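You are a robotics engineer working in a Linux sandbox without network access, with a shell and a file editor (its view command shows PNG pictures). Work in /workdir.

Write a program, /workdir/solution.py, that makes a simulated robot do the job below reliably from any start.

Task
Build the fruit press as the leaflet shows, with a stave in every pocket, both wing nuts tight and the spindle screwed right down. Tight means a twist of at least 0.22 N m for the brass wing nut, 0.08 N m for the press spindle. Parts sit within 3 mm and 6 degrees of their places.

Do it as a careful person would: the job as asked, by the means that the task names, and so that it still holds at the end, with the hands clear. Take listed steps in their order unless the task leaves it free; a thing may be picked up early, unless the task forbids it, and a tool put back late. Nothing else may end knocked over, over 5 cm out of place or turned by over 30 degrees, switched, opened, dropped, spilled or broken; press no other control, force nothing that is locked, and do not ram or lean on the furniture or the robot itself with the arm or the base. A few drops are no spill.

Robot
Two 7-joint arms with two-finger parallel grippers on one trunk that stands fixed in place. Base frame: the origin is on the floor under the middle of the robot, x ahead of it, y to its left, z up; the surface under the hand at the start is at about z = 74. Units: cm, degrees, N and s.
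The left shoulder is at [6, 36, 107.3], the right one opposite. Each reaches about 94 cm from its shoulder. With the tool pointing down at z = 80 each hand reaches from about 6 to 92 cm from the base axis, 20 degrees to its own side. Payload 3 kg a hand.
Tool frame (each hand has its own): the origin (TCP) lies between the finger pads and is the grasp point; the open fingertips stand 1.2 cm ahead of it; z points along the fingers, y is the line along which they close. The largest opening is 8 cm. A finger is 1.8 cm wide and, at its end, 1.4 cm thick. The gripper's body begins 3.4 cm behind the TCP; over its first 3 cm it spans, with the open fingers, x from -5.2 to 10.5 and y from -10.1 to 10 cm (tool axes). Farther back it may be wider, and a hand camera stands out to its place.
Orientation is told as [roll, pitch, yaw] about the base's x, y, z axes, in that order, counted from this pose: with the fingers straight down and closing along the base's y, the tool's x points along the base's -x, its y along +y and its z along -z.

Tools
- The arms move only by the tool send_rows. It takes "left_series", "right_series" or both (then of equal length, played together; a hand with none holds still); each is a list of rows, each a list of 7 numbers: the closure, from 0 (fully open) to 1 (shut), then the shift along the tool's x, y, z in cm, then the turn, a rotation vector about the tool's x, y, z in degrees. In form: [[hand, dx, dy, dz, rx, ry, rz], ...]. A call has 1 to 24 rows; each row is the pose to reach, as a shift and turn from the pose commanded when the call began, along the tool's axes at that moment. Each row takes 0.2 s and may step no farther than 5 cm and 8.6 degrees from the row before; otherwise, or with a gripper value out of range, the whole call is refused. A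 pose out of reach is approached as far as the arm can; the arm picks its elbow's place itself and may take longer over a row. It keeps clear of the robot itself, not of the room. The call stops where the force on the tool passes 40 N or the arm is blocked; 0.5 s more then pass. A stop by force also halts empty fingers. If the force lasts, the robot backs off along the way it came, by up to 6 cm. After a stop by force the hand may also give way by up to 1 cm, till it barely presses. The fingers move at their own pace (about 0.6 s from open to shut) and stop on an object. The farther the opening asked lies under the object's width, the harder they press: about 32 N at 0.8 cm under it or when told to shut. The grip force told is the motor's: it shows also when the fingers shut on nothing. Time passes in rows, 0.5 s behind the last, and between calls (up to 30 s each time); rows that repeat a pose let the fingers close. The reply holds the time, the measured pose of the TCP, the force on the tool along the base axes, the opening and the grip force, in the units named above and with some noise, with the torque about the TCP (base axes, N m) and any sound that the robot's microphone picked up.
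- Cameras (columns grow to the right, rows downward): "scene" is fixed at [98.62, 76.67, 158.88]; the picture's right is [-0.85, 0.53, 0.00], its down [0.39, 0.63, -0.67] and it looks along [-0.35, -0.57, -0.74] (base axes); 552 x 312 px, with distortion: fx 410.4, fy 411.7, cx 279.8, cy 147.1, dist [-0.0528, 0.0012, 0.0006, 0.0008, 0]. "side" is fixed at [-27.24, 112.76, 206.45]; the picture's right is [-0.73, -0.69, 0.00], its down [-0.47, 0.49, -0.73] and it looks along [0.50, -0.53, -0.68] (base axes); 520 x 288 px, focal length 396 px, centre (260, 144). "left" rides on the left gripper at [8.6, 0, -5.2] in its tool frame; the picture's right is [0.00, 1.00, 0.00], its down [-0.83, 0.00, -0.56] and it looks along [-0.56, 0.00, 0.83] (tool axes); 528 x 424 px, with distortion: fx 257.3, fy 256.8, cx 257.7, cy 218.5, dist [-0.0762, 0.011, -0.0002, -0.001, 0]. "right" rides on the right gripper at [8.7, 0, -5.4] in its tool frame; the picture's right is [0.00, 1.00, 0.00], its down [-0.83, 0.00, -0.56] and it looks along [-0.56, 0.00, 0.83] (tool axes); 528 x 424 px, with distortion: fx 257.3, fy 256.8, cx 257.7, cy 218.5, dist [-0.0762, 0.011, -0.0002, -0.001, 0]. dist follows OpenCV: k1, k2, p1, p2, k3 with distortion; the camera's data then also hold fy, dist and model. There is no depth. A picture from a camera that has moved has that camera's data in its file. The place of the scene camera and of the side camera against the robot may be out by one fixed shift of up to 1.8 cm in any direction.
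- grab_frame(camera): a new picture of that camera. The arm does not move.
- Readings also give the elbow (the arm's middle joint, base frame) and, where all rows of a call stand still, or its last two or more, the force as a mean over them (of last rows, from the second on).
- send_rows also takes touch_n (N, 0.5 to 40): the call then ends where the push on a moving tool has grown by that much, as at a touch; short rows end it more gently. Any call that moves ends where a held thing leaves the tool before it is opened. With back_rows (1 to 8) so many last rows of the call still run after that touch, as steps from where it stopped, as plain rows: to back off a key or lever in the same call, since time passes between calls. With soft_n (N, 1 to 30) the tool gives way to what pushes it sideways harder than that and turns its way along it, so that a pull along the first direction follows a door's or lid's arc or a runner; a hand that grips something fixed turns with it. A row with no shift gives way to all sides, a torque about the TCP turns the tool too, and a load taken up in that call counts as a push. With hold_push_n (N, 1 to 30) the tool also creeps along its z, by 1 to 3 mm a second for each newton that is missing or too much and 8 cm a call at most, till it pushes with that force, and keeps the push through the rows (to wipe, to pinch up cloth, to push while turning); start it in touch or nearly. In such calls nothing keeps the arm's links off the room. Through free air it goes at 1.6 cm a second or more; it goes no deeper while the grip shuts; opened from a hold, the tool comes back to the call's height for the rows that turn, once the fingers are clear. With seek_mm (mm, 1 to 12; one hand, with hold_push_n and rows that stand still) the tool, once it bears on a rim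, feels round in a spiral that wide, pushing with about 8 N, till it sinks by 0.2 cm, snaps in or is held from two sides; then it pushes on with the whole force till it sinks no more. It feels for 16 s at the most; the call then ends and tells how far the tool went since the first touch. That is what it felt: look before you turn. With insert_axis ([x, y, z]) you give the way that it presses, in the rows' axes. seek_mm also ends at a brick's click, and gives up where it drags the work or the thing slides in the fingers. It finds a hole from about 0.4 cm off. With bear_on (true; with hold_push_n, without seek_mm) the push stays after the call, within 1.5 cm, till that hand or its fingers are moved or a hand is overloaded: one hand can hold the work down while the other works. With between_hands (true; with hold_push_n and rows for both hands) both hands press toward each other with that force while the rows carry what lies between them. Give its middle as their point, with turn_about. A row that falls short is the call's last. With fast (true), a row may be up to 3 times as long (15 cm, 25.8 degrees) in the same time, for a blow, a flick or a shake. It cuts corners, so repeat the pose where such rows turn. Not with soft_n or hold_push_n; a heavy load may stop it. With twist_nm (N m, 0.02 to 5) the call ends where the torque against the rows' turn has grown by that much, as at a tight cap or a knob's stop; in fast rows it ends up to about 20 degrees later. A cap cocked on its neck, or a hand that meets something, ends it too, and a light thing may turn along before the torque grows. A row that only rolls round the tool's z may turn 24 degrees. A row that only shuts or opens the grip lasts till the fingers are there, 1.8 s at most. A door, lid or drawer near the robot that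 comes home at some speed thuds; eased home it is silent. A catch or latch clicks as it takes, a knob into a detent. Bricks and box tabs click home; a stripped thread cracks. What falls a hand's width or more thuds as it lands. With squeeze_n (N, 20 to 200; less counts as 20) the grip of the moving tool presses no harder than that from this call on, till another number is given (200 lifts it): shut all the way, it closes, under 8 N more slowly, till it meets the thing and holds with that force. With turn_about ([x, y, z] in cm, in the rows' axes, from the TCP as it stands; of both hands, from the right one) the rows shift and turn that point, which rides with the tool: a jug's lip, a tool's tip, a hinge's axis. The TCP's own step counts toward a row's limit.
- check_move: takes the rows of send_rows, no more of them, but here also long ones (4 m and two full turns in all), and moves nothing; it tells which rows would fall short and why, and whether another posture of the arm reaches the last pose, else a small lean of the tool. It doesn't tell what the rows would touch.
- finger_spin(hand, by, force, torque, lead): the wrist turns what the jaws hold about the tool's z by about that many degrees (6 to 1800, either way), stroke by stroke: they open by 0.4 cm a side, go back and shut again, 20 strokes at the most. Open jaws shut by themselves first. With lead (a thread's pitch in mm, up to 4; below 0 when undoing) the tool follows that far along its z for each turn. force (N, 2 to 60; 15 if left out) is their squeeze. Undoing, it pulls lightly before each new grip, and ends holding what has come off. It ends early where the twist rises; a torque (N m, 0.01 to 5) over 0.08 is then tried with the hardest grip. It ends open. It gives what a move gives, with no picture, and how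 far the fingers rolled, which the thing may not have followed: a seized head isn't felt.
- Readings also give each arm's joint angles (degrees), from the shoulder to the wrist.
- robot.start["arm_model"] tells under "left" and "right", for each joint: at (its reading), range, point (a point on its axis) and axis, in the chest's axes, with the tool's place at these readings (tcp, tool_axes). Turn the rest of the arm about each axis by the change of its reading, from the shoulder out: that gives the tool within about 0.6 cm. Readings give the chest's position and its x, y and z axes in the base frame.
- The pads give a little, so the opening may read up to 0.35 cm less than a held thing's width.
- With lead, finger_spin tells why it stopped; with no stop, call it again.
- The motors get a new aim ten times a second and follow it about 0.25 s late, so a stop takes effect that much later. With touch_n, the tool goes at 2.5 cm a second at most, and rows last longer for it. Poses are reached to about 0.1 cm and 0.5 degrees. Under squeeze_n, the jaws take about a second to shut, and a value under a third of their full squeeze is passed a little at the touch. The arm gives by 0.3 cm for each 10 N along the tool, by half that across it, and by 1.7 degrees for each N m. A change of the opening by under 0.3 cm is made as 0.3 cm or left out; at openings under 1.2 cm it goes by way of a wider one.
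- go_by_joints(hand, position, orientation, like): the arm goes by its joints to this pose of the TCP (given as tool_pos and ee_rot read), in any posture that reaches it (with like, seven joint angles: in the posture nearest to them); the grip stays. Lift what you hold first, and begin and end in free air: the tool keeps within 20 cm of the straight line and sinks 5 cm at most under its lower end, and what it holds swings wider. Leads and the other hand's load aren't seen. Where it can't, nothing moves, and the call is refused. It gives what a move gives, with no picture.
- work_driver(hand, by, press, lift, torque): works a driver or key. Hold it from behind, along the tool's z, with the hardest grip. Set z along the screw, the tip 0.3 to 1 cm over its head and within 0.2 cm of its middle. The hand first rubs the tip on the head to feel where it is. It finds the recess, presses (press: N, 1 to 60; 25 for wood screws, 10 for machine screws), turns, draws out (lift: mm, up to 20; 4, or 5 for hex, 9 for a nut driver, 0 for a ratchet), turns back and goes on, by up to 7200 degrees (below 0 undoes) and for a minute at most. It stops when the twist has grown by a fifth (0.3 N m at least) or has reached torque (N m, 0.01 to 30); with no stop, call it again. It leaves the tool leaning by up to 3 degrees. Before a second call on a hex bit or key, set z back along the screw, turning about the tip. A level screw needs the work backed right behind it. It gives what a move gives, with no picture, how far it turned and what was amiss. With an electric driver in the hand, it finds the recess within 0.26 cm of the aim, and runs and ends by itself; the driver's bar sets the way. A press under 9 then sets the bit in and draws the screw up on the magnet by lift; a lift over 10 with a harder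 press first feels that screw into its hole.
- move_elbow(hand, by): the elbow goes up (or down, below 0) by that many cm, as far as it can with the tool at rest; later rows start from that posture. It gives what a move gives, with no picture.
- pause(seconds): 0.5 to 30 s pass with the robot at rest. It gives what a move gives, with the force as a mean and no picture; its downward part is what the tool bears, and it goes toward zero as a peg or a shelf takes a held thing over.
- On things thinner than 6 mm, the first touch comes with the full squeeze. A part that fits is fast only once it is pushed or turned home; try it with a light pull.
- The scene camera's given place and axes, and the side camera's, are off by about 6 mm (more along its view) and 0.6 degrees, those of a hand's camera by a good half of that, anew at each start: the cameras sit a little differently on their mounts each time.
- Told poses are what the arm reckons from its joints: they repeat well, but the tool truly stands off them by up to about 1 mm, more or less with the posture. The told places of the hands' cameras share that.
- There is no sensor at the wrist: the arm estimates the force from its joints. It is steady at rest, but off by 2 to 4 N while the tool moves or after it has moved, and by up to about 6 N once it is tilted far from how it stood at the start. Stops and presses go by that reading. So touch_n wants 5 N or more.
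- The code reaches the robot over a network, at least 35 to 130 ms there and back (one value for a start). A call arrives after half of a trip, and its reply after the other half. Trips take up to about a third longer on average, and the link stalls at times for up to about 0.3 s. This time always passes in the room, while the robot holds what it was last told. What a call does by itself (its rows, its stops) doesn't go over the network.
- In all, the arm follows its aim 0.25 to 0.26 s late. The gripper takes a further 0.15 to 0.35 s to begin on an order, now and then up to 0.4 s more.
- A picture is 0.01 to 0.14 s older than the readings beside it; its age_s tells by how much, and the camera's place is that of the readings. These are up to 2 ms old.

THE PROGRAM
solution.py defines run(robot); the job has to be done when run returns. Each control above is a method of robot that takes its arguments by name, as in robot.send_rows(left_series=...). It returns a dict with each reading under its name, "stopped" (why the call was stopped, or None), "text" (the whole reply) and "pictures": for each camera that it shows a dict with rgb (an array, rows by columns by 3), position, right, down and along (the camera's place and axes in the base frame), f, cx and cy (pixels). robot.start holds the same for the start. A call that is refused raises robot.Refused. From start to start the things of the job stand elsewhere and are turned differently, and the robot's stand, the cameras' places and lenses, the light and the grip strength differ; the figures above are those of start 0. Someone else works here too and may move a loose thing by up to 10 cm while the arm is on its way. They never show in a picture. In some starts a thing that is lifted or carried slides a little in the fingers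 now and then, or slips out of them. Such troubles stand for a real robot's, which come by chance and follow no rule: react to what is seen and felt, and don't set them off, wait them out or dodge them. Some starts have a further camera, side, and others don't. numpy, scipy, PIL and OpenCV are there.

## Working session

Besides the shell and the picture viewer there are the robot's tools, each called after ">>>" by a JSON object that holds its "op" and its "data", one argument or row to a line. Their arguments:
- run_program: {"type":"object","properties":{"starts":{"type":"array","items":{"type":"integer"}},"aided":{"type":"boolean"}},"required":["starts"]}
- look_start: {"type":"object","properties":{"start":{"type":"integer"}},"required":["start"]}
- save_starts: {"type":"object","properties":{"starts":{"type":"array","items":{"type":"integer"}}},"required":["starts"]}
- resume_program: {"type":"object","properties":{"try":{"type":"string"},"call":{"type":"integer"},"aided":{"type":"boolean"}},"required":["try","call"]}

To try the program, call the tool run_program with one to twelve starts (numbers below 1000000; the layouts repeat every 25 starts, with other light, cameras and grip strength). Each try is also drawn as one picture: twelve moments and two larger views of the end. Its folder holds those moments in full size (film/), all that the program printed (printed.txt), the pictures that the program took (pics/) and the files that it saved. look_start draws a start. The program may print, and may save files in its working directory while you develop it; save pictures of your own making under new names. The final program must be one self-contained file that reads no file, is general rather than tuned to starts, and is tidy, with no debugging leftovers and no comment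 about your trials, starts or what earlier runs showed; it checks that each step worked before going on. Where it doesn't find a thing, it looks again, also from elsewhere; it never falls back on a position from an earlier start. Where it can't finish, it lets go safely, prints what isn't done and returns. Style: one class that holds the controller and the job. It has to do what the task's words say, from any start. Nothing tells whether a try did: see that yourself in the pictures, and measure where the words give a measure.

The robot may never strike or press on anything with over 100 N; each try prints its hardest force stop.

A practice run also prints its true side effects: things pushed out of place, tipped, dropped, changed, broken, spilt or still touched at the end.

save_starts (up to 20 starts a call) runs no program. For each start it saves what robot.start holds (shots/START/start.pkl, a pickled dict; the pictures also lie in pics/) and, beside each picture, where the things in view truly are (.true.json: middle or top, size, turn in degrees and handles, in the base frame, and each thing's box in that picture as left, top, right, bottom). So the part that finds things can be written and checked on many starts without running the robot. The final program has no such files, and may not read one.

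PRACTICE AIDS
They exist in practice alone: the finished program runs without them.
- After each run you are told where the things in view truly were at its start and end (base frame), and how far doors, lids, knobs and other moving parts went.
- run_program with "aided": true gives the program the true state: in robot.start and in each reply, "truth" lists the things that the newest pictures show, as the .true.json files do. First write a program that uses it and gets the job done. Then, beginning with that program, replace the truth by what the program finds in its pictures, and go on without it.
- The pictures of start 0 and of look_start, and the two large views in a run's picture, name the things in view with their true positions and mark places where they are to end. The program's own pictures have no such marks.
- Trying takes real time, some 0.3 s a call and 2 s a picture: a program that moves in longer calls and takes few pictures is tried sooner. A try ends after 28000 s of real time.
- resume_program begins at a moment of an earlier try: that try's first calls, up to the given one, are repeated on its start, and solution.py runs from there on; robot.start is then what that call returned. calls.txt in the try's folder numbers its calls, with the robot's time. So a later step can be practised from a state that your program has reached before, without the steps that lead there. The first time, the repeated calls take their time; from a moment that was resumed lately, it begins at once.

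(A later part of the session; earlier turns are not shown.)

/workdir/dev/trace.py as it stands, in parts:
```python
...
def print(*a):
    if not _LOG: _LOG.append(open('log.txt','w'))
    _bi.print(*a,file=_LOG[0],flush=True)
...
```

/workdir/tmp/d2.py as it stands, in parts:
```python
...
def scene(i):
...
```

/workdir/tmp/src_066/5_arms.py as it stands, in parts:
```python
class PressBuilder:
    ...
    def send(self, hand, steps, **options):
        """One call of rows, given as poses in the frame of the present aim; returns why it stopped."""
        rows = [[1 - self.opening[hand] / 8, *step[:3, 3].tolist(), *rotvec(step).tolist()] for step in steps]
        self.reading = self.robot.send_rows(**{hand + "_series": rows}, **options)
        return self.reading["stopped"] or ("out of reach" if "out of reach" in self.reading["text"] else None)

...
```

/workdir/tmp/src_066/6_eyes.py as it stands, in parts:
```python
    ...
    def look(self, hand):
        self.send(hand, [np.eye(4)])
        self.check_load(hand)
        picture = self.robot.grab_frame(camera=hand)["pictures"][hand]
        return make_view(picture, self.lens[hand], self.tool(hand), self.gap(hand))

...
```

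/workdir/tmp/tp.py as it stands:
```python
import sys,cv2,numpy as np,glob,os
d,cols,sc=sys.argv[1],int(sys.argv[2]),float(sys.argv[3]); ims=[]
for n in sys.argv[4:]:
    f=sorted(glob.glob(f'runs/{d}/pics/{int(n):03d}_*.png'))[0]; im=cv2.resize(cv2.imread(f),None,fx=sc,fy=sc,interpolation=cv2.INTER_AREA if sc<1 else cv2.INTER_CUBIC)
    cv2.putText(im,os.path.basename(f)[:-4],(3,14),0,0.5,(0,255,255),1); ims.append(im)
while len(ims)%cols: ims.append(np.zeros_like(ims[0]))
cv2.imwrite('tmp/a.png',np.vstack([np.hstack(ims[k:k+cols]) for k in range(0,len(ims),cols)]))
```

View /workdir/tmp/a.png

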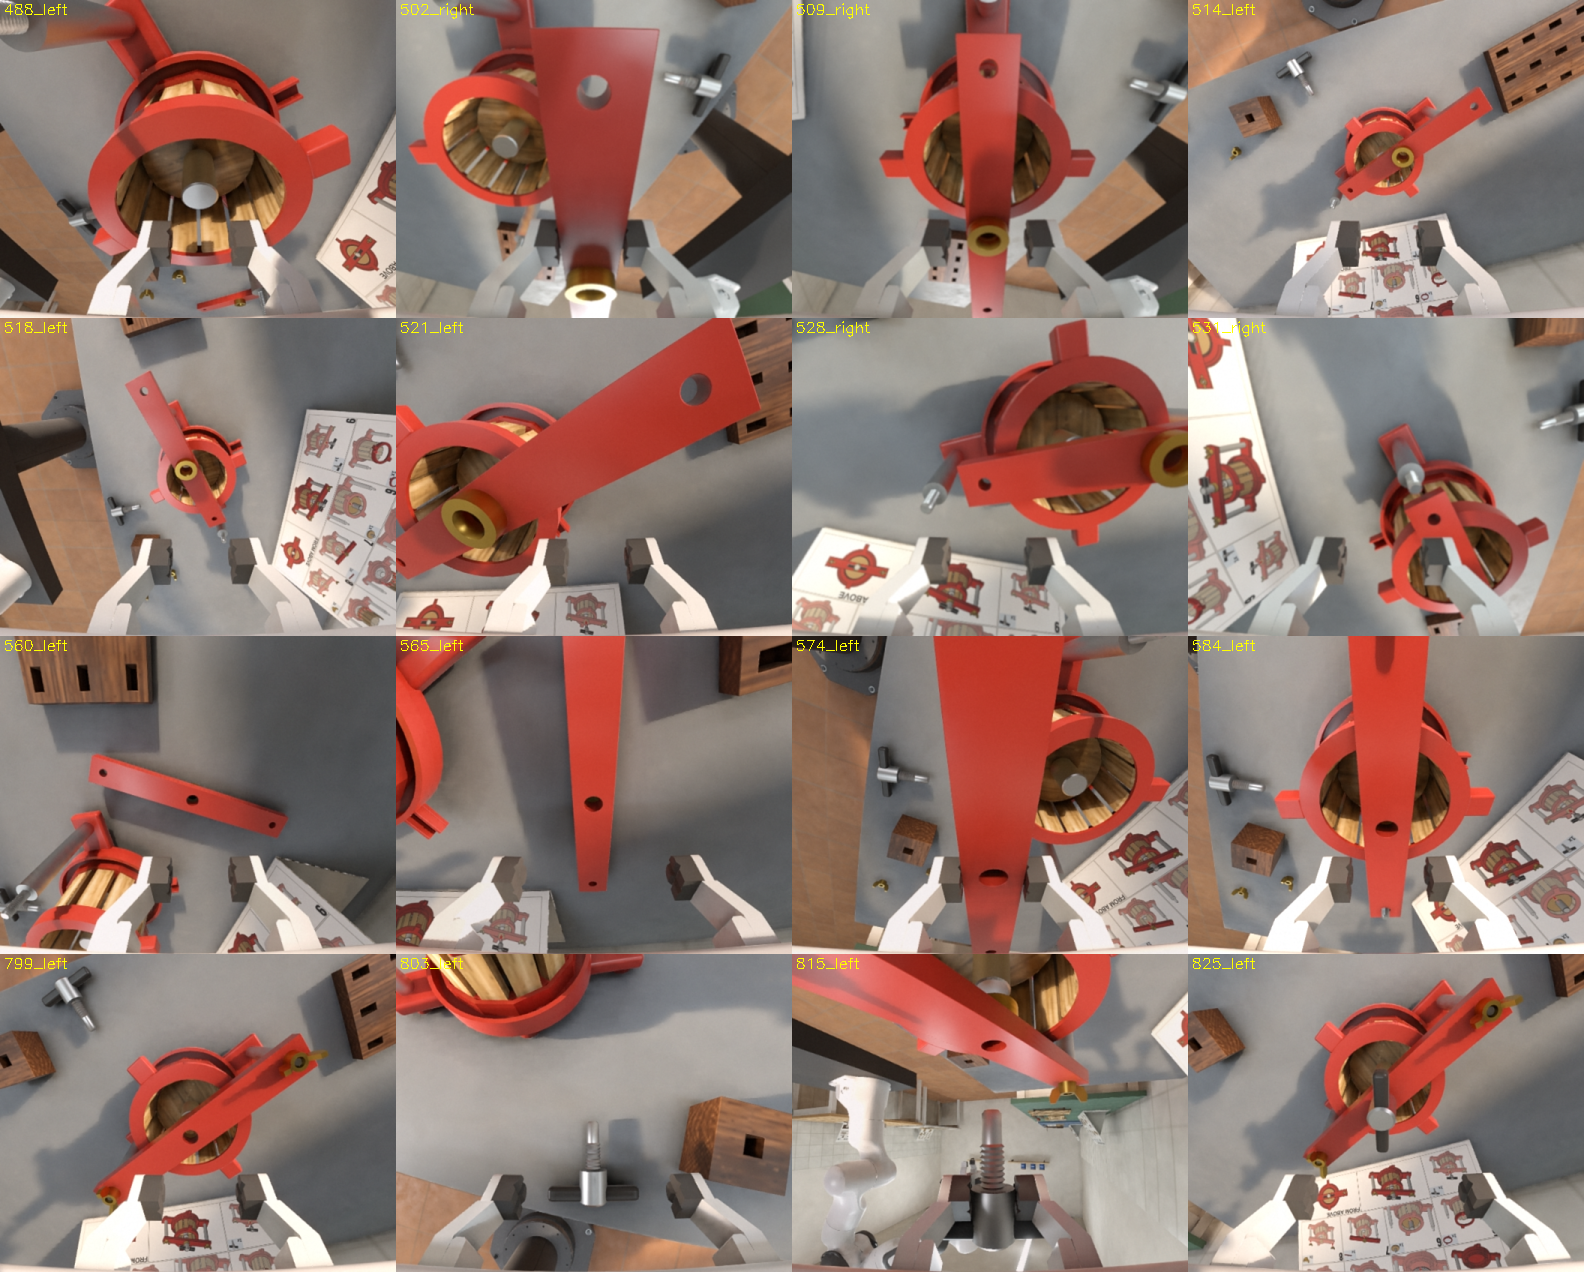

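```bash
cd /workdir && sed -n 441,512p runs/071_start198/calls.txt | tr '\n' ';' | sed 's/send_rows/sr/g; s/grab_frame/GF/g'; python3 tmp/tp.py 071_start198 4 0.75 493 502 509 524 531 535 539 544 547 551 554 557; grep -n "def measure_load" -A32 src/6_eyes.py; grep -n '"beam"' src/[1-6]*.py
```

```text
441 714.2 s GF;442 718.7 s sr;443 722.6 s sr;444 723.4 s sr;445 723.5 s GF;446 724.7 s sr;447 725.9 s sr;448 728.0 s sr;449 728.8 s sr;450 730.6 s sr;451 732.0 s sr;452 736.8 s sr;453 737.6 s sr;454 737.7 s GF;455 739.8 s sr;456 740.6 s sr;457 744.4 s sr;458 745.9 s sr;459 747.1 s sr;460 747.9 s sr;461 748.0 s GF;462 752.8 s sr;463 754.4 s sr;464 758.3 s sr;465 759.1 s sr;466 759.2 s GF;467 763.0 s sr;468 763.8 s sr;469 763.9 s GF;470 769.0 s sr;471 769.8 s sr;472 769.9 s GF;473 773.6 s sr;474 774.5 s sr;475 774.6 s GF;476 779.2 s sr;477 784.0 s sr;478 784.8 s sr;479 785.0 s GF;480 788.7 s sr;481 789.5 s sr;482 789.6 s GF;483 794.6 s sr;484 798.1 s sr;485 798.9 s sr;486 799.1 s GF;487 802.8 s sr;488 803.6 s sr;489 803.7 s GF;490 808.4 s sr;491 810.0 s go_by_joints;492 813.3 s sr;493 814.1 s sr;494 814.2 s GF;495 817.1 s sr;496 817.9 s sr;497 818.0 s GF;498 820.9 s sr;499 824.2 s sr;500 825.0 s sr;501 825.1 s GF;502 828.0 s sr;503 828.8 s sr;504 828.9 s GF;505 833.3 s sr;506 834.1 s sr;507 834.2 s GF;508 837.9 s sr;509 838.7 s sr;510 838.8 s GF;511 841.4 s go_by_joints;512 845.7 s sr;313:    def measure_load(self, view):
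314-        """Measures how the part sits in the fingers, where it may have slid or swung; tells whether it was seen."""
315-        load, axes = self.load, view.tool[:3, :3]
316-        kind, hold = self.things[load.name].kind, load.hold
317-        if kind == "stave" and load.grasp.fits:
318-            hold = inverse(load.grasp.tool)
319-            hold[2, 3] = load.hold[2, 3]
320-            pose = fit([view], shape_of("stave tip", hold), view.tool, (0.4, 0, 0.05, 0, 3, 0), (16, 8, 4, 2), axes)[0]
321-            pose, share, _ = fit([view], shape_of("held stave", hold), pose, (0.05, 0.08, 0.03, 0.5, 0.3, 0.7), (4, 3, 2), axes)
322-        else:
323-            play, turn = (0.03, 5 if load.grasp.fits else 0.7) if kind in THREADS else (0.15, 0.7)
324-            shape = shape_of(kind, hold)
325-            steady = best_fit(fit([view], shape, view.tool @ upright(yaw=yaw), (play, 0.05, 0.08, 0.2, 0.4, turn), (7, 5, 3, 2), axes)
326-                              for yaw in (0, turn, -turn))
327-            slid = best_fit(fit([view], shape, raised(view.tool, -drop), (0.3, 0.08, 0.3, 0.5, 3, turn), (18, 13, 9, 7, 5, 3, 2)[first:], axes)
328-                            for drop in (0, 0.5, 1.0) for first in (0, 3))
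329-            way = np.linalg.norm(transform(slid[0] - view.tool, hold[:3, 3]))
330-            pose, share, _ = slid if slid[1] > steady[1] + 0.08 + 0.06 * way else steady
331-        if share > 0.45:
332-            load.hold = inverse(view.tool) @ pose @ hold
333-        return share > 0.45
src/2_shapes.py:31:    "beam": (upright(z=POST_SHOULDER), 180),
src/2_shapes.py:160:    if kind == "beam":
src/2_shapes.py:214:    if kind == "beam":
src/2_shapes.py:244:FLAT = ("drain", "hoop", "plate", "beam")
src/2_shapes.py:245:ROOM = {"beam": 1, "hoop": 4, "rack": 5, "plate": 3, "block": 2.5, "drain": 3.5, "nut": 0.7, "lying spindle": 0.1}
src/2_shapes.py:246:COLOURS = {"drain": "steel", "stave": "wood", "hoop": "red", "plate": "yellow", "beam": "red", "nut": "yellow", "spindle": "steel",
src/2_shapes.py:248:SYMMETRY = {"pan": 360, "hoop": 180, "beam": 180, "plate": 0, "drain": 0, "nut": 180, "block": 90, "rack": 180,
src/2_shapes.py:272:    "beam": [box_points((-12.5, -1.6, 0), (12.5, 1.6, BEAM_TOP)), tube_points(0, 1.5, 0, BUSH_TOP)],
src/3_vision.py:109:    size = {"pan": 13.5, "beam": 15.5, "rack": 16, "hoop": 9, "leaflet": 25}.get(kind, 7)
src/4_room.py:17:PRESS_SPOTS = {"nut": [UP], "stave": [UP * z for z in (STAVE / 2, 1.2, STAVE - 1.2)], "beam": [(x, 0, 0) for x in (0, 8, -8)],
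src/4_room.py:129:    if kind == "beam":
src/6_eyes.py:112:        for kind in ("pan", "leaflet", "beam", "hoop", "rack", "plate", "block", "drain"):
src/6_eyes.py:213:            sharp = [(pan_edges(empty), "R"), (post_edges(eye, not self.fitted("beam")), "any")]
```

View /workdir/tmp/a.png

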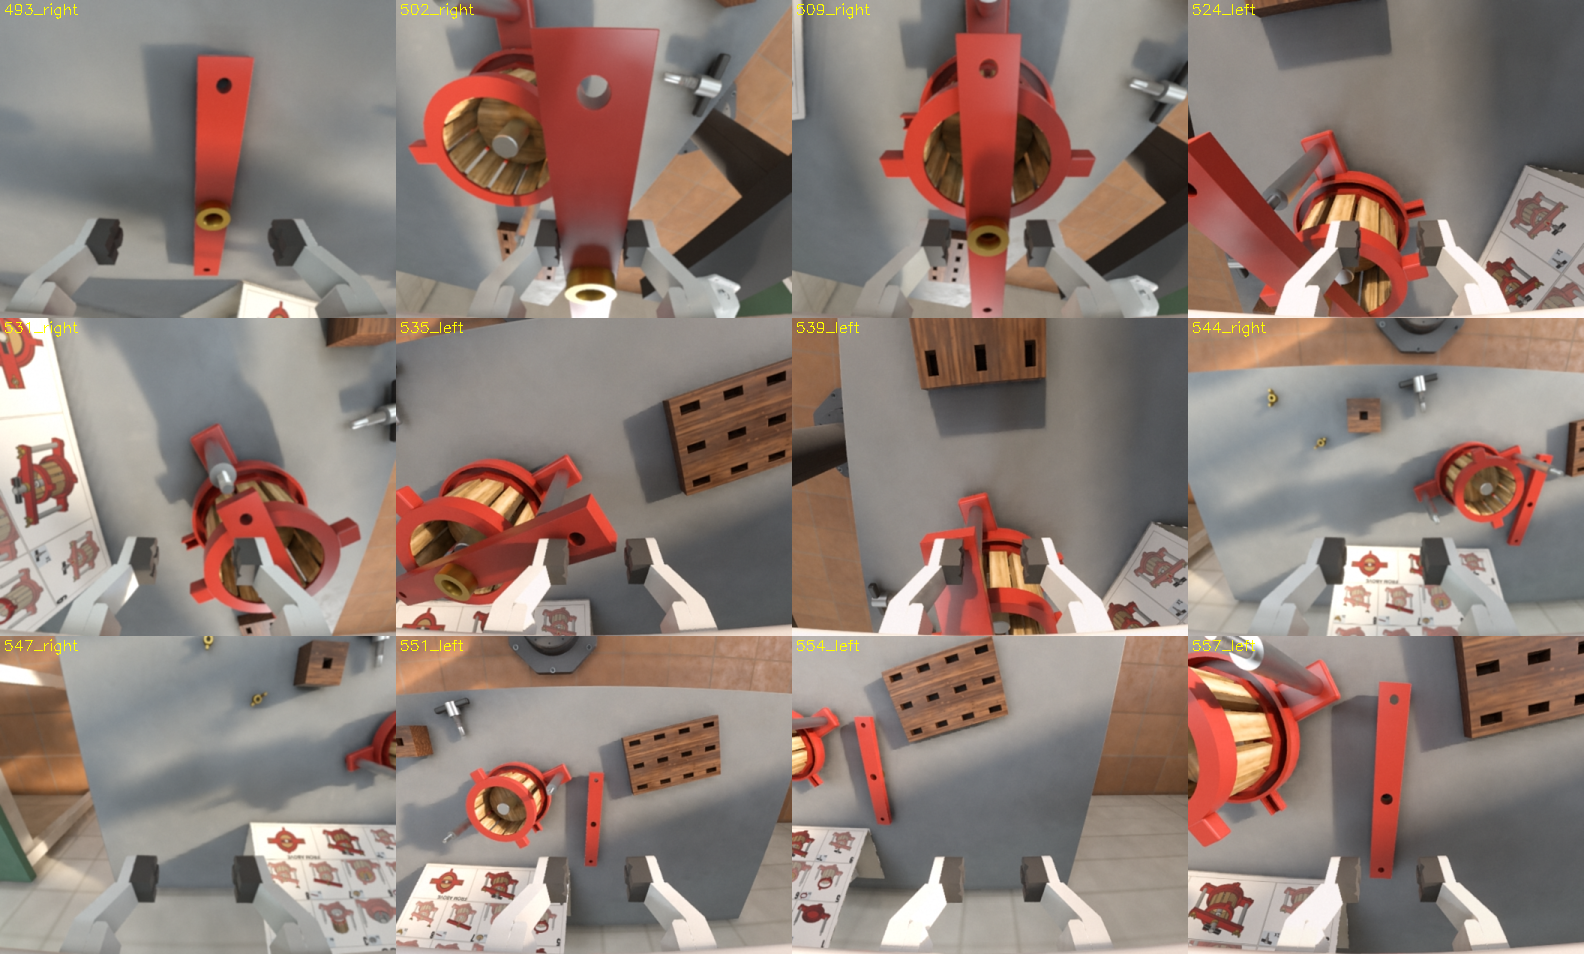

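```bash
cd /workdir && sed -n 105,152p src/4_room.py; cat > solution.py <<'E'
def run(robot):
    r=robot.start
    print(r['clock'], r['right_tool_pos'], r['right_ee_rot'], r['right_contact_force'], r['right_torque'], r['right_finger_gap'], r['stopped'])
    for cam in ('right','scene'):
        r=robot.grab_frame(camera=cam)
        for t in r.get('truth') or []:
            if 'stave' not in t['name']: print(cam,t['name'],t['centre'],t['yaw'],t['tilt'],t['foot_top_z'])
E
```

```text
    """The holds that a part can be put into the press with."""
    return [grasp for grasp in grasps_of(kind) if grasp.fits]


@functools.cache
def grasps_of(kind):
    """The ways to hold a part: the tool's pose in its frame, the width held, the opening to come with, a cost, and whether the
    part can be put into the press with it. A threaded part is put in with the tool along its axis, for the wrist to turn it."""
    def leaning(position, yaws, pitches, width, opening, cost=0.0, fits=True, lying=np.eye(4)):
        return [SimpleNamespace(tool=inverse(lying) @ tool_at(position, yaw, pitch), width=width, opening=opening,
                                cost=cost + abs(pitch) / 15, fits=fits) for yaw in yaws for pitch in pitches]
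    around, both = range(0, 360, 15), (0, 180)
    if kind == "pan":
        return leaning((0, 0, PAN_RIM + 0.05), range(15, 360, 30), (0, 10, 20, 30, -10, -20), 3.2, 3.2)
    if kind == "drain":
        fingertips = [grasp for yaw in around for grasp in leaning(0.9 * heading(yaw) + 2.75 * UP, (yaw,), (14, 18, 22, 26), 3.56, 5.6, 3, False)]
        return leaning((0, 0, 2.1), around, (0, 12, 22, 30, 36, -12), 3.56, 5.6) + fingertips
    if kind == "plate":
        return leaning((0, 0, 4.9), around, (0, 12, 22, 32, 42, 48, -12), 2.4, 4.8)
    if kind == "hoop":
        lugs = [grasp for side in (1, -1) for yaw in both for pitch, x, z in ((0, 7.6, 1.5), (12, 7.7, 1.5), (22, 7.85, 1.6), (32, 8.0, 1.65), (-12, 7.7, 1.5))
                for grasp in leaning((side * x, 0, z), (yaw,), (pitch,), 2.0, 3.8, 0.0 if (side > 0) == (yaw == 0) else 1.5)]
        return lugs + [grasp for angle in around if abs(wrapped(angle, 180)) >= 30
                       for grasp in leaning(5.62 * heading(angle) + 1.64 * UP, (angle + 90, angle - 90), (0, 15, 30), 1.55, 3.6, 1.0, False)]
    if kind == "beam":
        return leaning((0, 0, 1.7), both, (0, 12, 22, 32, 42, -12), 3.2, 5.4)
    if kind == "stave":
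        grasps = leaning((0, 0, STAVE - 0.3), both, (0,), 0.9, 3.4)
        for lying, width in STAVE_LYING:
            for x, pitch in ((3.4, 40), (3.5, 55), (3.7, 70), (3.9, 88), (3, 20), (3, 0), (0, 0), (0, -12), (0, 25)):
                for higher in (0, 0.25):
                    height = 0.14 + higher + heading(pitch) @ (1.2, 0.9, 0)
                    grasps += leaning((x, 0, height), (0,), (pitch,), width, width + 1.5, 4 * higher - pitch / 15, False, lying)
        return grasps
    if kind == "nut":
        fallen = [grasp for yaw, pitch, y, z in ((-90, 46, -0.6, 1.63), (-90, 20, -0.2, 1.58), (-90, 0, -0.4, 1.35), (90, 0, -0.4, 1.35), (90, -26, -0.2, 1.62))
                  for lying in NUT_LYING for higher in (0, 0.3) for grasp in leaning((0, y, z + higher), (yaw,), (pitch,), 3.4, 4.8, 3 + 4 * higher, False, lying)]
        return (leaning((0, 0, NUT_GRIP), both, (0,), 1.7, 3.2) + leaning((0, 0, NUT_GRIP), (20, -20, 160, 200), (0,), 1.7, 3.4, 0.8)
                + leaning((0, 0, 2.1), (90, -90), (0,), 3.4, 4.8, 1.5) + leaning((0, 0, 2.1), (90, -90), (15, 30, -15), 3.4, 4.8, 1.5, False) + fallen)
    if kind == "spindle":
        grasps = leaning((0, 0, SPINDLE_GRIP), both, (0,), 2.4, 4.6) + leaning((0, 1.65, 2.17), (-90,), (40,), 2.4, 4.4, -2, False, SPINDLE_LYING)
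        for yaw, pitch, y in ((90, 0, 1.9), (90, 15, 2.1), (90, 30, 2.25), (-90, 0, 1.9), (-90, -12, 2.15)):
            for shift, width in ((0, 2.4), (1.5, 1.3)):
                grasps += leaning((0, y + shift, 1.63), (yaw,), (pitch,), width, width + 1.4, (1.7 + shift) / 2, False, SPINDLE_LYING)
        return grasps + [grasp for x in (2.7, -2.7) for grasp in leaning((x, 0, 1.62), both, (0,), 1.2, 2.6, 2.5, False, SPINDLE_LYING)]
    raise KeyError(kind)
```

>>> {"op": "resume_program", "data": {
  "try": "071_start198",
  "call": 456,
  "aided": true
}}

```text
start 198: the program ran to its end; ended at 741 s after 2 calls; force stops 0; side effects: press yoke is still touched; picture: runs/072_start198/film.png
truly, at the start (base frame, cm): press pan middle [70.7, 3.3, 81.7], turned 115.0 degrees; drain plate middle [50.9, 7.4, 75.3], turned -99.0 degrees; beech stave middle [50.5, 43.2, 79.0], turned -76.0 degrees; beech stave middle [51.8, 37.9, 79.0], turned -76.0 degrees; beech stave middle [53.1, 32.7, 79.0], turned -76.0 degrees; beech stave middle [54.4, 27.4, 79.0], turned -76.0 degrees; beech stave middle [55.3, 44.4, 79.0], turned -76.0 degrees; beech stave middle [56.6, 39.1, 79.0], turned -76.0 degrees; beech stave middle [58.0, 33.9, 79.0], turned -76.0 degrees; beech stave middle [59.3, 28.7, 79.0], turned -76.0 degrees; beech stave middle [60.2, 45.6, 79.0], turned -76.0 degrees; beech stave middle [61.5, 40.4, 79.0], turned -76.0 degrees; beech stave middle [62.8, 35.1, 79.0], turned -76.0 degrees; beech stave middle [64.1, 29.9, 79.0], turned -76.0 degrees; red hoop middle [73.8, -27.2, 74.8], turned -58.0 degrees; pressure plate middle [80.9, 33.1, 76.7], turned 68.0 degrees
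truly, at the end (base frame, cm): press pan middle [66.9, 1.8, 81.7], turned 114.0 degrees; drain plate middle [65.9, 1.4, 78.3], turned -89.0 degrees; beech stave middle [64.9, 6.5, 81.5], turned 9.0 degrees; beech stave middle [67.6, 6.2, 81.5], turned -21.0 degrees; beech stave middle [69.8, 4.6, 81.5], turned -51.0 degrees; beech stave middle [71.0, 2.2, 81.5], turned -81.0 degrees; beech stave middle [70.7, -0.5, 81.5], turned -111.0 degrees; beech stave middle [69.1, -2.7, 81.5], turned -141.0 degrees; beech stave middle [66.6, -3.9, 81.5], turned 9.0 degrees; beech stave middle [63.9, -3.6, 81.5], turned -21.0 degrees; beech stave middle [61.7, -2.0, 81.5], turned -51.0 degrees; beech stave middle [60.6, 0.5, 81.5], turned -80.0 degrees; beech stave middle [60.9, 3.2, 81.5], turned -111.0 degrees; beech stave middle [62.4, 5.4, 81.5], turned -141.0 degrees; red hoop middle [65.8, 1.4, 85.4], turned 115.0 degrees; pressure plate middle [65.8, 1.4, 82.3], turned 17.0 degrees
740.6 [65.87, 1.11, 92.33] [-0.2, -0.6, 115.2] [1.5, 0.1, -3.1] [-0.16, 0.06, -0.01] 3.19 None
right press pan [66.9, 1.8, 81.7] 114.0 0 [74.0, 89.4]
right drain plate [65.9, 1.4, 78.3] -89.0 0 [77.0, 79.6]
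right red hoop [65.8, 1.4, 85.4] 115.0 0 [84.6, 86.3]
right pressure plate [65.8, 1.4, 82.3] 17.0 0 [79.6, 85.0]
scene press pan [66.9, 1.8, 81.7] 114.0 0 [74.0, 89.4]
scene drain plate [65.9, 1.4, 78.3] -89.0 0 [77.0, 79.6]
scene red hoop [65.8, 1.4, 85.4] 115.0 0 [84.6, 86.3]
scene pressure plate [65.8, 1.4, 82.3] 17.0 0 [79.6, 85.0]
```

```bash
cd /workdir && ls runs/072_start198/pics; python3 - <<'E'
import cv2,glob,numpy as np
a=cv2.imread('runs/071_start198/pics/502_right.png')
f=sorted(glob.glob('runs/072_start198/pics/*right.png'))[-1]; b=cv2.imread(f)
s=cv2.imread(sorted(glob.glob('runs/072_start198/pics/*scene.png'))[-1])
s=cv2.resize(s,(750,424))
cv2.imwrite('tmp/a.png',np.hstack([a,b,s]))
E
cat runs/071_start198/pics/502_right.json; sed -n 10,40p src/2_shapes.py; sed -n 156,168p src/2_shapes.py;  sed -n 210,222p src/2_shapes.py
```

```text
506_right.json
506_right.png
507_scene.json
507_scene.png
{"position": [61.93, -9.79, 100.36], "right": [-0.9116, -0.411, -0.0036], "down": [-0.3431, 0.7561, 0.5573], "along": [-0.2264, 0.5093, -0.8302], "f": 257.3, "cx": 257.7, "cy": 218.5, "fy": 256.8, "dist": [-0.0762, 0.011, -0.0002, -0.001, 0], "model": "radial", "age_s": 0.029}HOOP_LIP, NUT_GRIP, SPINDLE_GRIP, SPINDLE_FOOT = 1.4, 1.45, 6.5, 2.7
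POCKETS = [upright(*POCKET_RADIUS * heading(15 + 30 * k)[:2], PAN_FLOOR, 105 + 30 * k) for k in range(12)]
SLOTS = [upright(5.4 * (i - 1.5), 5.0 * (j - 1), RACK_FLOOR) for j in range(3) for i in range(4)]
SPINDLE_LYING = frame((0, HANDLE, HUB_RADIUS), rotation((90, 0, 0)))
NUT_LYING = [frame(UP * height, rotation((lean, 0, 0))) @ upright(z=-1) for height, lean in ((0.8, 97), (0.68, 122))]
STAVE_FLIPS = [upright(z=STAVE / 2) @ frame(axes=rotation(turn)) @ upright(z=-STAVE / 2) for turn in np.vstack([np.zeros(3), 180 * np.eye(3)])]
# The eight ways in which a stave lies along x with its middle over the origin, and how wide it is then.
STAVE_LYING = [(frame(UP * half, rotation((0, end, 0)) @ rotation(UP * (roll + turn))) @ upright(z=-STAVE / 2), width)
               for roll, half, width in ((90, 0.45, 2.2), (0, 1.1, 0.9)) for turn in (0, 180) for end in (90, -90)]

# How deep a threaded part goes before its thread meets, its height when home, its pitch, how far the fingers must rise to pass
# over it, and the twist (N m) to leave it with.
THREADS = {"nut": SimpleNamespace(depth=0.8, home=POST_SHOULDER + BEAM_TOP, pitch=0.125, rise=0.0, twist=0.68),
           "spindle": SimpleNamespace(depth=THREAD_DEPTH, home=POST_SHOULDER + BUSH_TOP - HUB_BOTTOM, pitch=0.175, rise=2.4, twist=0.45)}

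# Where each part is set down in the pan's frame, in the leaflet's order; threaded parts are screwed on from there.
SEATS = {name: [pose @ upright(yaw=yaw) for yaw in range(0, 360, period)] for name, (pose, period) in {
    "drain": (upright(z=PAN_FLOOR), 15),
    **{f"stave {k + 1}": (POCKETS[(k + 6) % 12], 180) for k in range(12)},
    "hoop": (upright(z=PAN_FLOOR + STAVE - HOOP_LIP, yaw=90), 180),
    "plate": (upright(z=PAN_FLOOR + DRAIN_TOP), 15),
    "beam": (upright(z=POST_SHOULDER), 180),
    "first nut": (upright(POST, 0, POST_TIP - 0.05), 30),
    "second nut": (upright(-POST, 0, POST_TIP - 0.05), 30),
    "spindle": (upright(z=POST_SHOULDER + BUSH_TOP - THREAD_DEPTH), 30),
}.items()}


# An edge is a row of nine numbers: a point, its tangent, and the normal along which the colour fades.

def line(start, end, normal, count, trim=0.2):
        slopes = [((eye - ring[:, :3]) * ring[:, 6:]).sum(1) / (eye[2] - ring[:, 2]) for ring in (lip, mouth)]
        inner = np.vstack([facing(circle(4.88, HOOP_TOP, -1, 60), eye, -1), facing(np.where((slopes[0] < slopes[1])[:, None], lip, mouth), eye)])
        lugs = np.vstack([outline(np.add(corners(1, 0.97, 0.3) + corners(1, 0.97, HOOP_TOP), (x, 0, 0)), eye, 0.25) for x in (7.25, -7.25)])
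        return [(np.vstack([outer[abs(outer[:, 1]) > 1.5], inner, lugs[abs(lugs[:, 0]) > 7]]), "red")]
    if kind == "beam":
        far, near = facing(rectangle(12.6, 1.6, BEAM_TOP, 1, 36, 5), eye, -1), facing(rectangle(12.6, 1.6, 0, 1, 36, 5), eye)
        return [(np.vstack([far[abs(far[:, 0]) > 3], near]), "red"),
                (np.vstack([circle(0.46, BEAM_TOP, -1, 8, x) for x in (POST, -POST)]), "R"),
                (np.vstack([circle(1.5, BUSH_TOP, 1, 28), circle(0.88, BUSH_TOP, -1, 16)]), "any")]
    if kind == "nut":
        wings = np.vstack([outline([(s * x, y, z) for x, z in WING for y in (0.19, -0.19)], eye, 0.25, 0.3) for s in (1, -1)])
        wings = wings[abs(wings[:, 0]) > 0.95]
        if eye[2] < 0.25 * np.linalg.norm(eye) or abs(eye[1]) > 0.9 * np.linalg.norm(eye):
    if kind == "hoop":
        lugs = (ax > 6.8) & (ax < 8.2) & (ay < 0.9)
        return [(1.4, "red", (r > 4.9) & (r < 6.3), (r < 3.8) | (r > 7.3) & (r < 8.3) & (ay > 2)),
                (1.4, "red", lugs, (ax > 7.2) & (ax < 8.4) & (ay > 1.7) & (ay < 3))]
    if kind == "beam":
        return [(1.3, "red", (ax > 2) & (ax < 12.3) & (ay < 1.4), (ax < 15) & (ay < 3.6) & ((ax > 13.3) | (ay > 2.5))),
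                (2.5, "yellow", (r > 0.9) & (r < 1.5), (r > 2.3) & (r < 3.3))]
    if kind == "plate":
        return [(1.3, "yellow", (r > 2) & (r < 4.4), (r > 5.4) & (r < 6.4))]
    if kind == "drain":
        return [(0.4, "steel", (r > 1.8) & (r < 4.3), (r > 5) & (r < 6.2)), (0.4, "ridge", (r > 3.7) & (r < 4.4), (r > 4.8) & (r < 6))]
    if kind == "nut":
        return [(1.5, "yellow", (r < 0.8) | (ax < 1.7) & (ay < 0.3), (r < 3.4) & ((r > 2.5) | (ay > 1.4)))]
```

View /workdir/tmp/a.png

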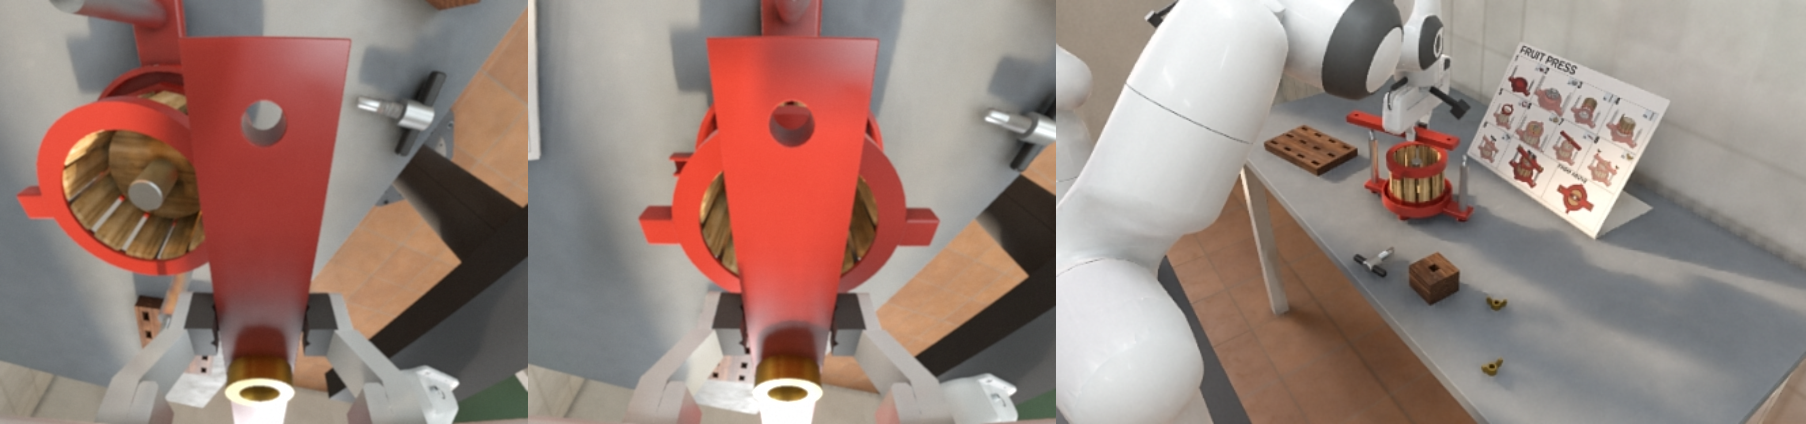

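```bash
cd /workdir && cat src/6_eyes.py
```

```text
    # ------------------------------------------------------------ eyes

    def known(self, *without):
        """The things whose places on the table and in the press are known, apart from those named."""
        without += (self.load.name,) if self.load else ()
        return [thing for name, thing in self.things.items() if name not in without and not (thing.lost and thing.kind == "stave")]

    def terrain(self, *without):
        return terrain_of(self.known(*without))

    def gap_to(self, names, points):
        """How near the points come to the things of those names, seen from above."""
        return terrain_of([self.things[name] for name in names]).distance[cells(points)].min()

    def cover(self, near, *without):
        """Points on whatever may hide something near a pose from a camera."""
        points = [transform(thing.pose, SOLIDS[thing.kind]) for thing in self.known("leaflet", *without) if apart(thing.pose, near) < 24]
        if self.load and self.load.name not in without:
            points.append(transform(self.tool(self.load.hand) @ self.load.hold, SOLIDS[self.things[self.load.name].kind]))
        return np.vstack(points) if points else None

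    def look(self, hand):
        self.send(hand, [np.eye(4)])
        self.check_load(hand)
        picture = self.robot.grab_frame(camera=hand)["pictures"][hand]
        return make_view(picture, self.lens[hand], self.tool(hand), self.gap(hand))

    def look_at(self, hand, point, distance=24.0, turn=0.0, aside=0.0, pitches=(12, 0, -10, -20, -30)):
        """A picture of a point from the side that is turned so far from the shoulder's; None if the arm can't get there."""
        terrain = self.terrain()
        for pitch in pitches:
            tool = tool_at(point, bearing(point - SHOULDERS[hand]) + turn, pitch)
            tool = tool @ frame((0, aside, 0) - CAMERA - distance * CAMERA_AXIS)
            tool = raised(tool, max(0.0, 2.0 - self.headroom(hand, tool, terrain)))
            if slack(hand, tool) > 0.5:
                self.travel(hand, tool)
                return self.look(hand)
        return None

    def overview(self, sway=0.0):
        """Two pictures of the table from each hand; the sway moves the places that they are taken from."""
        views = []
        for hand, side in (("right", -1), ("left", 1)):
            for camera, pitch in (((50 + sway, side * (20 - sway), 120 - sway), 14), ((62 - sway, side * (42 + sway), 116), 8)):
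                self.travel(hand, tool_at(camera, 0, pitch) @ frame(-CAMERA))
                views.append(self.look(hand))
            if self.lens[hand].table_hue is None:
                self.lens[hand].table_hue = table_hue(views[-2:])
        return views

    def close_views(self, point, distance=24.0, count=2, first=0):
        """Pictures of a point from different sides, taken by the nearer hand if it is free; the first sides may be left out."""
        views = []
        for hand in sorted(SHOULDERS, key=lambda hand: np.linalg.norm(point - SHOULDERS[hand]) + 30 * bool(self.load and self.load.hand == hand)):
            for turn in np.sign(WRIST_MIDDLE[hand]) * np.array([-15, 60, 150, -95, 20][first:]):
                views += filter(None, [self.look_at(hand, point, distance, turn)])
                if len(views) == count - first:
                    return views
        return views

    def note(self, name, kind, pose, carrier=None):
        self.things[name] = SimpleNamespace(name=name, kind=kind, pose=pose, carrier=carrier, lost=False, misses=[])

    def lose(self, name, trouble):
        self.things[name].lost, self.things[name].carrier = True, None
        raise RuntimeError(trouble)

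    def fitted(self, name):
        return self.things[name].carrier == "pan"

    def riders(self, name):
        return [thing for thing in self.things.values() if thing.carrier == name]

    def shift(self, name, pose):
        """Notes a new pose of a thing and of all that stands in it."""
        for thing in self.riders(name):
            thing.pose = pose @ inverse(self.things[name].pose) @ thing.pose
        self.things[name].pose = pose

    def candidates(self, name, kind, views, around=None):
        """Where the pictures seem to show a thing, near a point or anywhere on the table, the likeliest first."""
        region = (self.front - 1, 103, -72, 68)
        if around is not None:
            region = (max(region[0], around[0] - 17), around[0] + 17, around[1] - 17, around[1] + 17)
        others = [thing for thing in self.known(name) if thing.carrier != name and not thing.lost]
        distance, matches = terrain_of(others).distance, []
        staves = [transform(thing.pose, SOLIDS["stave"]) for thing in others if thing.kind == "stave"]
        cover = np.vstack(staves) if staves else None
        if kind == "stave":
            solids = {thing.name: transform(thing.pose, SOLIDS[thing.kind]) for thing in others if thing.kind != "leaflet"}
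            alike = np.vstack([points for other, points in solids.items() if self.things[other].kind in ("stave", "plate", "nut")])
            return [pose for score, pose in detect_staves(views, region, np.vstack(list(solids.values())), alike) if score > 0.1]
        if kind == "pan":
            matches = [match for some in [views] + [[view] for view in views] for match in detect(some, kind, region, cover=cover)]
            return [fit(views, shape_of(kind), pose, (1, 1, 0, 0, 0, 6), (12, 8, 5, 3), cover=cover)[0]
                    for score, pose in sorted(matches, key=lambda match: -match[0])[:3]]
        for pattern in ("lying spindle", "standing spindle") if kind == "spindle" else (kind,):
            for score, pose in detect(views, pattern, region, 3, lambda at: distance[cells(at)] >= ROOM.get(pattern, 0), cover=cover):
                if pattern == "lying spindle":
                    pose = pose @ SPINDLE_LYING
                elif pattern == "standing spindle" and apart(pose, self.things["block"].pose) < 1.5:
                    pose = raised(pose, BLOCK_TOP - HUB_BOTTOM)
                elif pattern == "standing spindle" and apart(pose, self.things["block"].pose) > 8:
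                    continue
                matches.append((score, pose))
        return [pose for score, pose in sorted(matches, key=lambda match: -match[0])[:4]]

    def survey(self):
        """Finds every thing: the large ones in an overview, so that they can't be taken for small ones, then those from near by."""
        views = self.first_views = self.overview()
        self.front, self.things = table_front(views), {}
        for kind in ("pan", "leaflet", "beam", "hoop", "rack", "plate", "block", "drain"):
            if kind == "leaflet":
                pose = detect(views, kind, (self.things["pan"].pose[0, 3] + 8, 115, -30, 45), yaws=np.arange(-14, 15, 2))[0][1]
            else:
                pose = self.candidates(kind, kind, views)[0]
            self.note(kind, kind, pose)
            for k, slot in enumerate(SLOTS if kind == "rack" else ()):
                self.note(f"stave {k + 1}", "stave", pose @ slot, "rack")
        block = self.things["block"].pose
        views = views + self.close_views(transform(block, UP * 2), 28)
        for name in ("first nut", "second nut", "spindle"):
            self.note(name, name.split()[-1], block)
            if not self.find(name, views):
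                raise RuntimeError(f"the {name} is nowhere to be seen")
        across = np.concatenate([transform(thing.pose, SOLIDS[thing.kind])[:, 1] for thing in self.known()])
        self.sides = [table_side(self.first_views, self.front, start) for start in (across.min() - 2, across.max() + 2)]

    def inspect(self, name, count=1):
        """Measures a thing from near by; tells whether it is where it was last seen."""
        thing = self.things[name]
        middle = transform(thing.pose, (SOLIDS[thing.kind].min(0) + SOLIDS[thing.kind].max(0)) / 2)
        views = self.close_views(middle, 18 + SOLIDS[thing.kind][:, 0].max() / 2, count)
        return bool(views) and self.measure(name, views)

    def homes(self, name):
        """The places that are made for a part, each with the thing that it is in."""
        base = {"stave": "rack", "spindle": "block"}.get(self.things[name].kind)
        taken = [thing.pose for thing in self.riders("rack")]
        seats = {"rack": SLOTS, "block": [upright(z=BLOCK_TOP - HUB_BOTTOM, yaw=yaw) for yaw in range(0, 180, 30)]}.get(base, [])
        homes = [(base, self.things[base].pose @ seat) for seat in seats] + [("pan", self.things["pan"].pose @ seat) for seat in SEATS.get(name, [])[:6]]
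        return [(base, pose) for base, pose in homes if base != "rack" or all(apart(pose, other) > 1 for other in taken)]

    def shown_at(self, name, home, views):
        """A part's pose in a place that is made for it, and how well the pictures show it there; 0 if they don't."""
        kind, cover = self.things[name].kind, self.cover(home, name)
        threaded = kind in THREADS
        spread = (0.1, 0.1, 0.5 * threaded, 0, 0, 10 * threaded)
        pose, share, _ = fit(views, shape_of(kind), home, spread, (10, 7, 5, 3, 2)[0 if threaded else 2:], cover=cover)
        shown = share > 0.45 and apart(pose, home) < 0.4 and colour_share(views, kind, pose, cover) > 0.22
        return pose if threaded else home, share * shown

    def find_at_home(self, name, views):
        """Tells whether a part has come to rest in a place that is made for it, near where it was last seen."""
        thing = self.things[name]
        pose, share, base = best_fit([(None, 0, None)] + [(*self.shown_at(name, home, views), base)
                                                          for base, home in self.homes(name) if apart(home, thing.pose) < 14])
        if share:
            thing.pose, thing.carrier = pose, base
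        return share > 0

    def shown_aslant(self, name, level, views):
        """The pose of a flat part that rests on something, somewhat above a level pose, and how well the pictures show it; 0 if they don't."""
        kind, cover = self.things[name].kind, self.cover(level, name)
        pose, share, _ = best_fit(fit(views, shape_of(kind), raised(level, height), (1, 1, 1, 8, 8, 8 * bool(SYMMETRY[kind])),
                                      (18, 13, 9, 7, 5, 3, 2), cover=cover) for height in (0.5, 1.5, 2.5))
        return pose, share * (share > 0.6 and colour_share(views, kind, pose, cover) > 0.3)

    def find_ajar(self, name, views):
        """Tells whether a flat part rests on the press, aslant or beside its seat."""
        thing, seat = self.things[name], self.seats(name)[0]
        pose, share = self.shown_aslant(name, seat, views) if apart(seat, thing.pose) < 14 else (None, 0)
        if share:
            thing.pose = pose
        return share > 0

    def find(self, name, views=None):
        """Looks for a thing round the place where it was last seen, then all over the table; tells whether it was found."""
        thing = self.things[name]
        last, thing.lost, thing.carrier = thing.pose, False, None
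        for attempt in range(4):
            around = None if attempt % 2 or views else last[:3, 3]
            views = views or (self.overview(2.0 * attempt) if around is None else self.close_views(around, 30 + 2 * attempt))
            if around is not None and self.find_at_home(name, views):
                return True
            if around is not None and name in FLAT and self.find_ajar(name, views):
                return True
            if thing.kind == "stave" and around is not None:
                views += self.close_views(around, 30 + 2 * attempt, 4, len(views))
            for pose in self.candidates(name, thing.kind, views, around):
                if thing.kind == "rack":
                    pose = pose @ upright(yaw=180 * (abs(wrapped(yaw_of(pose) - yaw_of(last))) > 90))
                self.shift(name, pose)
                if self.inspect(name, 3 if thing.kind == "stave" else 2 if name in FLAT else 1):
                    return True
            self.shift(name, last)
            views = None
        thing.lost = True
        return False

    def empty_pockets(self):
        filled = [thing.pose for thing in self.riders("pan") if thing.kind == "stave"]
        return [k for k in range(12) if all(apart(self.things["pan"].pose @ POCKETS[k], pose) > 1 for pose in filled)]

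    def fit_pan(self, views, mount_spread=None):
        """Measures the pan where it was last seen, and an uncalibrated camera's mount with it; tells whether it is there."""
        pan, spread, empty = self.things["pan"].pose, (1, 1, 0, 0, 0, 4), self.empty_pockets()
        cover = self.cover(pan, "pan")
        if not mount_spread and not views[0].lens.calibrated:
            mount_spread = (0.3, 0.3, 0.7, 0.3, 0.3, 0.3)

        def shape(eye):
            sharp = [(pan_edges(empty), "R"), (post_edges(eye, not self.fitted("beam")), "any")]
            return sharp if len(empty) > 6 else sharp + edges_of("pan", eye)

        def fine(pose, _, mount):
            return fit(views, shape, pose, spread, (3, 2.5, 2, 1.5), cover=cover, mount_spread=mount_spread, mount=mount)

        pose, share, mount = fine(pan, 0, None)
        if share < 0.85 or mount_spread:
            rough = [fit(views, shape_of("pan"), pan, spread, (16, 11, 7, 4, 3), cover=cover, mount_spread=loose) for loose in {None, mount_spread}]
            pose, share, mount = best_fit([(pose, share, mount)] + [fine(*start) for start in rough])
        there = share > (0.58 if self.riders("pan") and apart(pose, pan) < 0.3 else 0.72)
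        if there:
            self.shift("pan", pose)
            if mount_spread:
                views[0].lens.mount = mount
        return there

    def calibrate(self, hand):
        """Finds how the hand's camera sits on its mount, from pictures of the pan taken all round."""
        middle, way = transform(self.things["pan"].pose, UP * PAN_RIM), np.sign(WRIST_MIDDLE[hand])
        views = [self.look_at(hand, middle, distance, way * turn, aside, pitches)
                 for turn, distance, aside, pitches in ((-85, 24, 0, (12, 0)), (0, 23, 10, (0, -10, -20)), (0, 27, -10, (0, -10, -20)),
                                                        (85, 24, 0, (12, 0)), (170, 23, 9, (15, 25)), (170, 26, -9, (25, 15)))]
        views = [view for view in views if view]
        if len(views) < 3 or not self.fit_pan(views, (0.5, 0.5, 0.7, 0.5, 0.5, 0.5)):
            self.lose("pan", "the pan is not where it was seen")
        self.lens[hand].calibrated = True

    def measure(self, name, views):
        """Measures a thing on the table where it was last seen; tells whether it is there.

        The drain has no colour of its own, and the table's grain could pass for its edges, so its pattern is checked as well.
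        """
        thing = self.things[name]
        if thing.kind == "pan":
            return self.fit_pan(views)
        if thing.kind == "spindle":
            return self.measure_spindle(views)
        if thing.kind == "stave":
            return self.measure_stave(name, views)
        staves = [inverse(thing.pose) @ stave.pose for stave in self.riders(name)]
        shape = functools.partial(rack_edges, staves=staves) if name == "rack" else shape_of(thing.kind)
        turn = 0 if thing.kind in ("drain", "plate") else 8
        cover = self.cover(thing.pose, name)
        pose, share, _ = best_fit(fit(views, shape, thing.pose, (1, 1, 0, 0, 0, turn), (26, 18, 12, 8, 5, 3, 2, 1.5)[first:], cover=cover)
                                  for first in (4, 2, 0))
        if name in FLAT and len(views) > 1 and share < 0.7:
            aslant = self.shown_aslant(name, pose, views)
            pose, share = aslant if aslant[1] > share + 0.15 else (pose, share)
        there = share > 0.45 and (name != "drain" or pose[2, 3] > TABLE + 1 or stands_out(views, name, pose))
        if there:
            self.shift(name, pose)
        return there or thing.kind == "nut" and self.measure_fallen_nut(name, views)

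    def measure_fallen_nut(self, name, views):
        thing = self.things[name]
        cover = self.cover(thing.pose, name)
        pose, share, _ = best_fit(fit(views, shape_of("nut"), upright(*thing.pose[:2, 3], TABLE, yaw) @ lying, (1, 1, 0.05, 8, 8, 20),
                                      (12, 8, 5, 3, 2, 1.5), cover=cover) for lying in NUT_LYING for yaw in range(0, 360, 30))
        if share > 0.82:
            thing.pose = resting("nut", pose)
        return share > 0.82

    def confirm(self, name, view):
        if not self.measure(name, [view]):
            self.lose(name, f"the {name} is not where it was seen")

    def measure_spindle(self, views):
        """The spindle either stands or lies on its hub, with either end of its handle down and its tip pointing either way."""
        thing = self.things["spindle"]
        lying, cover = lean_of(thing.pose) > 45, self.cover(thing.pose, "spindle")
        hub = upright(z=HANDLE - 1)
        spread = (0.6, 0.02, 0.6, 0.3, 6, 3) if lying else (0.6, 0.6, 0.05, 0, 0, 10)
        shape, ways = shape_of("spindle", inverse(hub)), [thing.pose @ hub] + [thing.pose @ hub @ frame(0.7 * UP, rotation((0, 180, 0)))] * lying
        pose, share, _ = best_fit(fit(views, shape, way @ upright(yaw=roll), spread, reaches, way[:3, :3], cover) for way in ways
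                                  for roll in ((-9, 0, 9) if lying else range(-28, 29, 14))
                                  for reaches in ((5, 4, 3, 2), (12, 8, 5, 3, 2), (24, 17, 12, 8, 5, 3, 2)))
        if share < 0.6 or lying and colour_share(views, "handle", pose @ inverse(hub), cover) < 0.2:
            return False
        thing.pose = upright(*transform(pose, UP)[:2], TABLE, bearing(pose[:3, 2]) + 90) @ SPINDLE_LYING if lying else pose @ inverse(hub)
        return True

    def measure_stave(self, name, views):
        """A stave outside the rack may lie any way: several pictures tell how, and a single one only checks it."""
        thing, middle = self.things[name], upright(z=STAVE / 2)
        shape, cover, pose = shape_of("stave", inverse(middle)), self.cover(thing.pose, name), thing.pose @ middle
        choices = [thing.pose]
        if len(views) > 1:
            for steps in ([upright(yaw=roll) for roll in range(0, 180, 30)], [upright(z=shift) for shift in (0, -1.6, 1.6)]):
                pose = best_fit(fit(views, shape, pose @ step, (1, 1, 1, 10, 10, 30), (12, 8, 5, 3, 2), (pose @ step)[:3, :3], cover) for step in steps)[0]
            pose = max((pose @ inverse(middle) @ flip for flip in STAVE_FLIPS), key=lambda flipped: flipped[2, 2])
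            level = [resting("stave", pose), resting("stave", pose @ upright(yaw=90)), upright(*pose[:2, 3], TABLE, yaw_of(pose))]
            level += [raised(rest, RACK_TOP) for rest in level]
            choices = [rest for rest in level if abs(transform(rest - pose, [0 * UP, STAVE * UP])).max() < 0.7] or [pose]
        pose, share, _ = best_fit(fit(views, shape, choice @ middle, (0.3, 0.3, 0, 0, 0, 3), (6, 4, 3, 2), cover=cover) for choice in choices)
        if share < 0.5 or colour_share(views, "stave", pose @ inverse(middle), cover) < 0.45:
            return False
        thing.pose = pose @ inverse(middle)
        return True

    def measure_load(self, view):
        """Measures how the part sits in the fingers, where it may have slid or swung; tells whether it was seen."""
        load, axes = self.load, view.tool[:3, :3]
        kind, hold = self.things[load.name].kind, load.hold
        if kind == "stave" and load.grasp.fits:
            hold = inverse(load.grasp.tool)
            hold[2, 3] = load.hold[2, 3]
            pose = fit([view], shape_of("stave tip", hold), view.tool, (0.4, 0, 0.05, 0, 3, 0), (16, 8, 4, 2), axes)[0]
            pose, share, _ = fit([view], shape_of("held stave", hold), pose, (0.05, 0.08, 0.03, 0.5, 0.3, 0.7), (4, 3, 2), axes)
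        else:
            play, turn = (0.03, 5 if load.grasp.fits else 0.7) if kind in THREADS else (0.15, 0.7)
            shape = shape_of(kind, hold)
            steady = best_fit(fit([view], shape, view.tool @ upright(yaw=yaw), (play, 0.05, 0.08, 0.2, 0.4, turn), (7, 5, 3, 2), axes)
                              for yaw in (0, turn, -turn))
            slid = best_fit(fit([view], shape, raised(view.tool, -drop), (0.3, 0.08, 0.3, 0.5, 3, turn), (18, 13, 9, 7, 5, 3, 2)[first:], axes)
                            for drop in (0, 0.5, 1.0) for first in (0, 3))
            way = np.linalg.norm(transform(slid[0] - view.tool, hold[:3, 3]))
            pose, share, _ = slid if slid[1] > steady[1] + 0.08 + 0.06 * way else steady
        if share > 0.45:
            load.hold = inverse(view.tool) @ pose @ hold
        return share > 0.45
```

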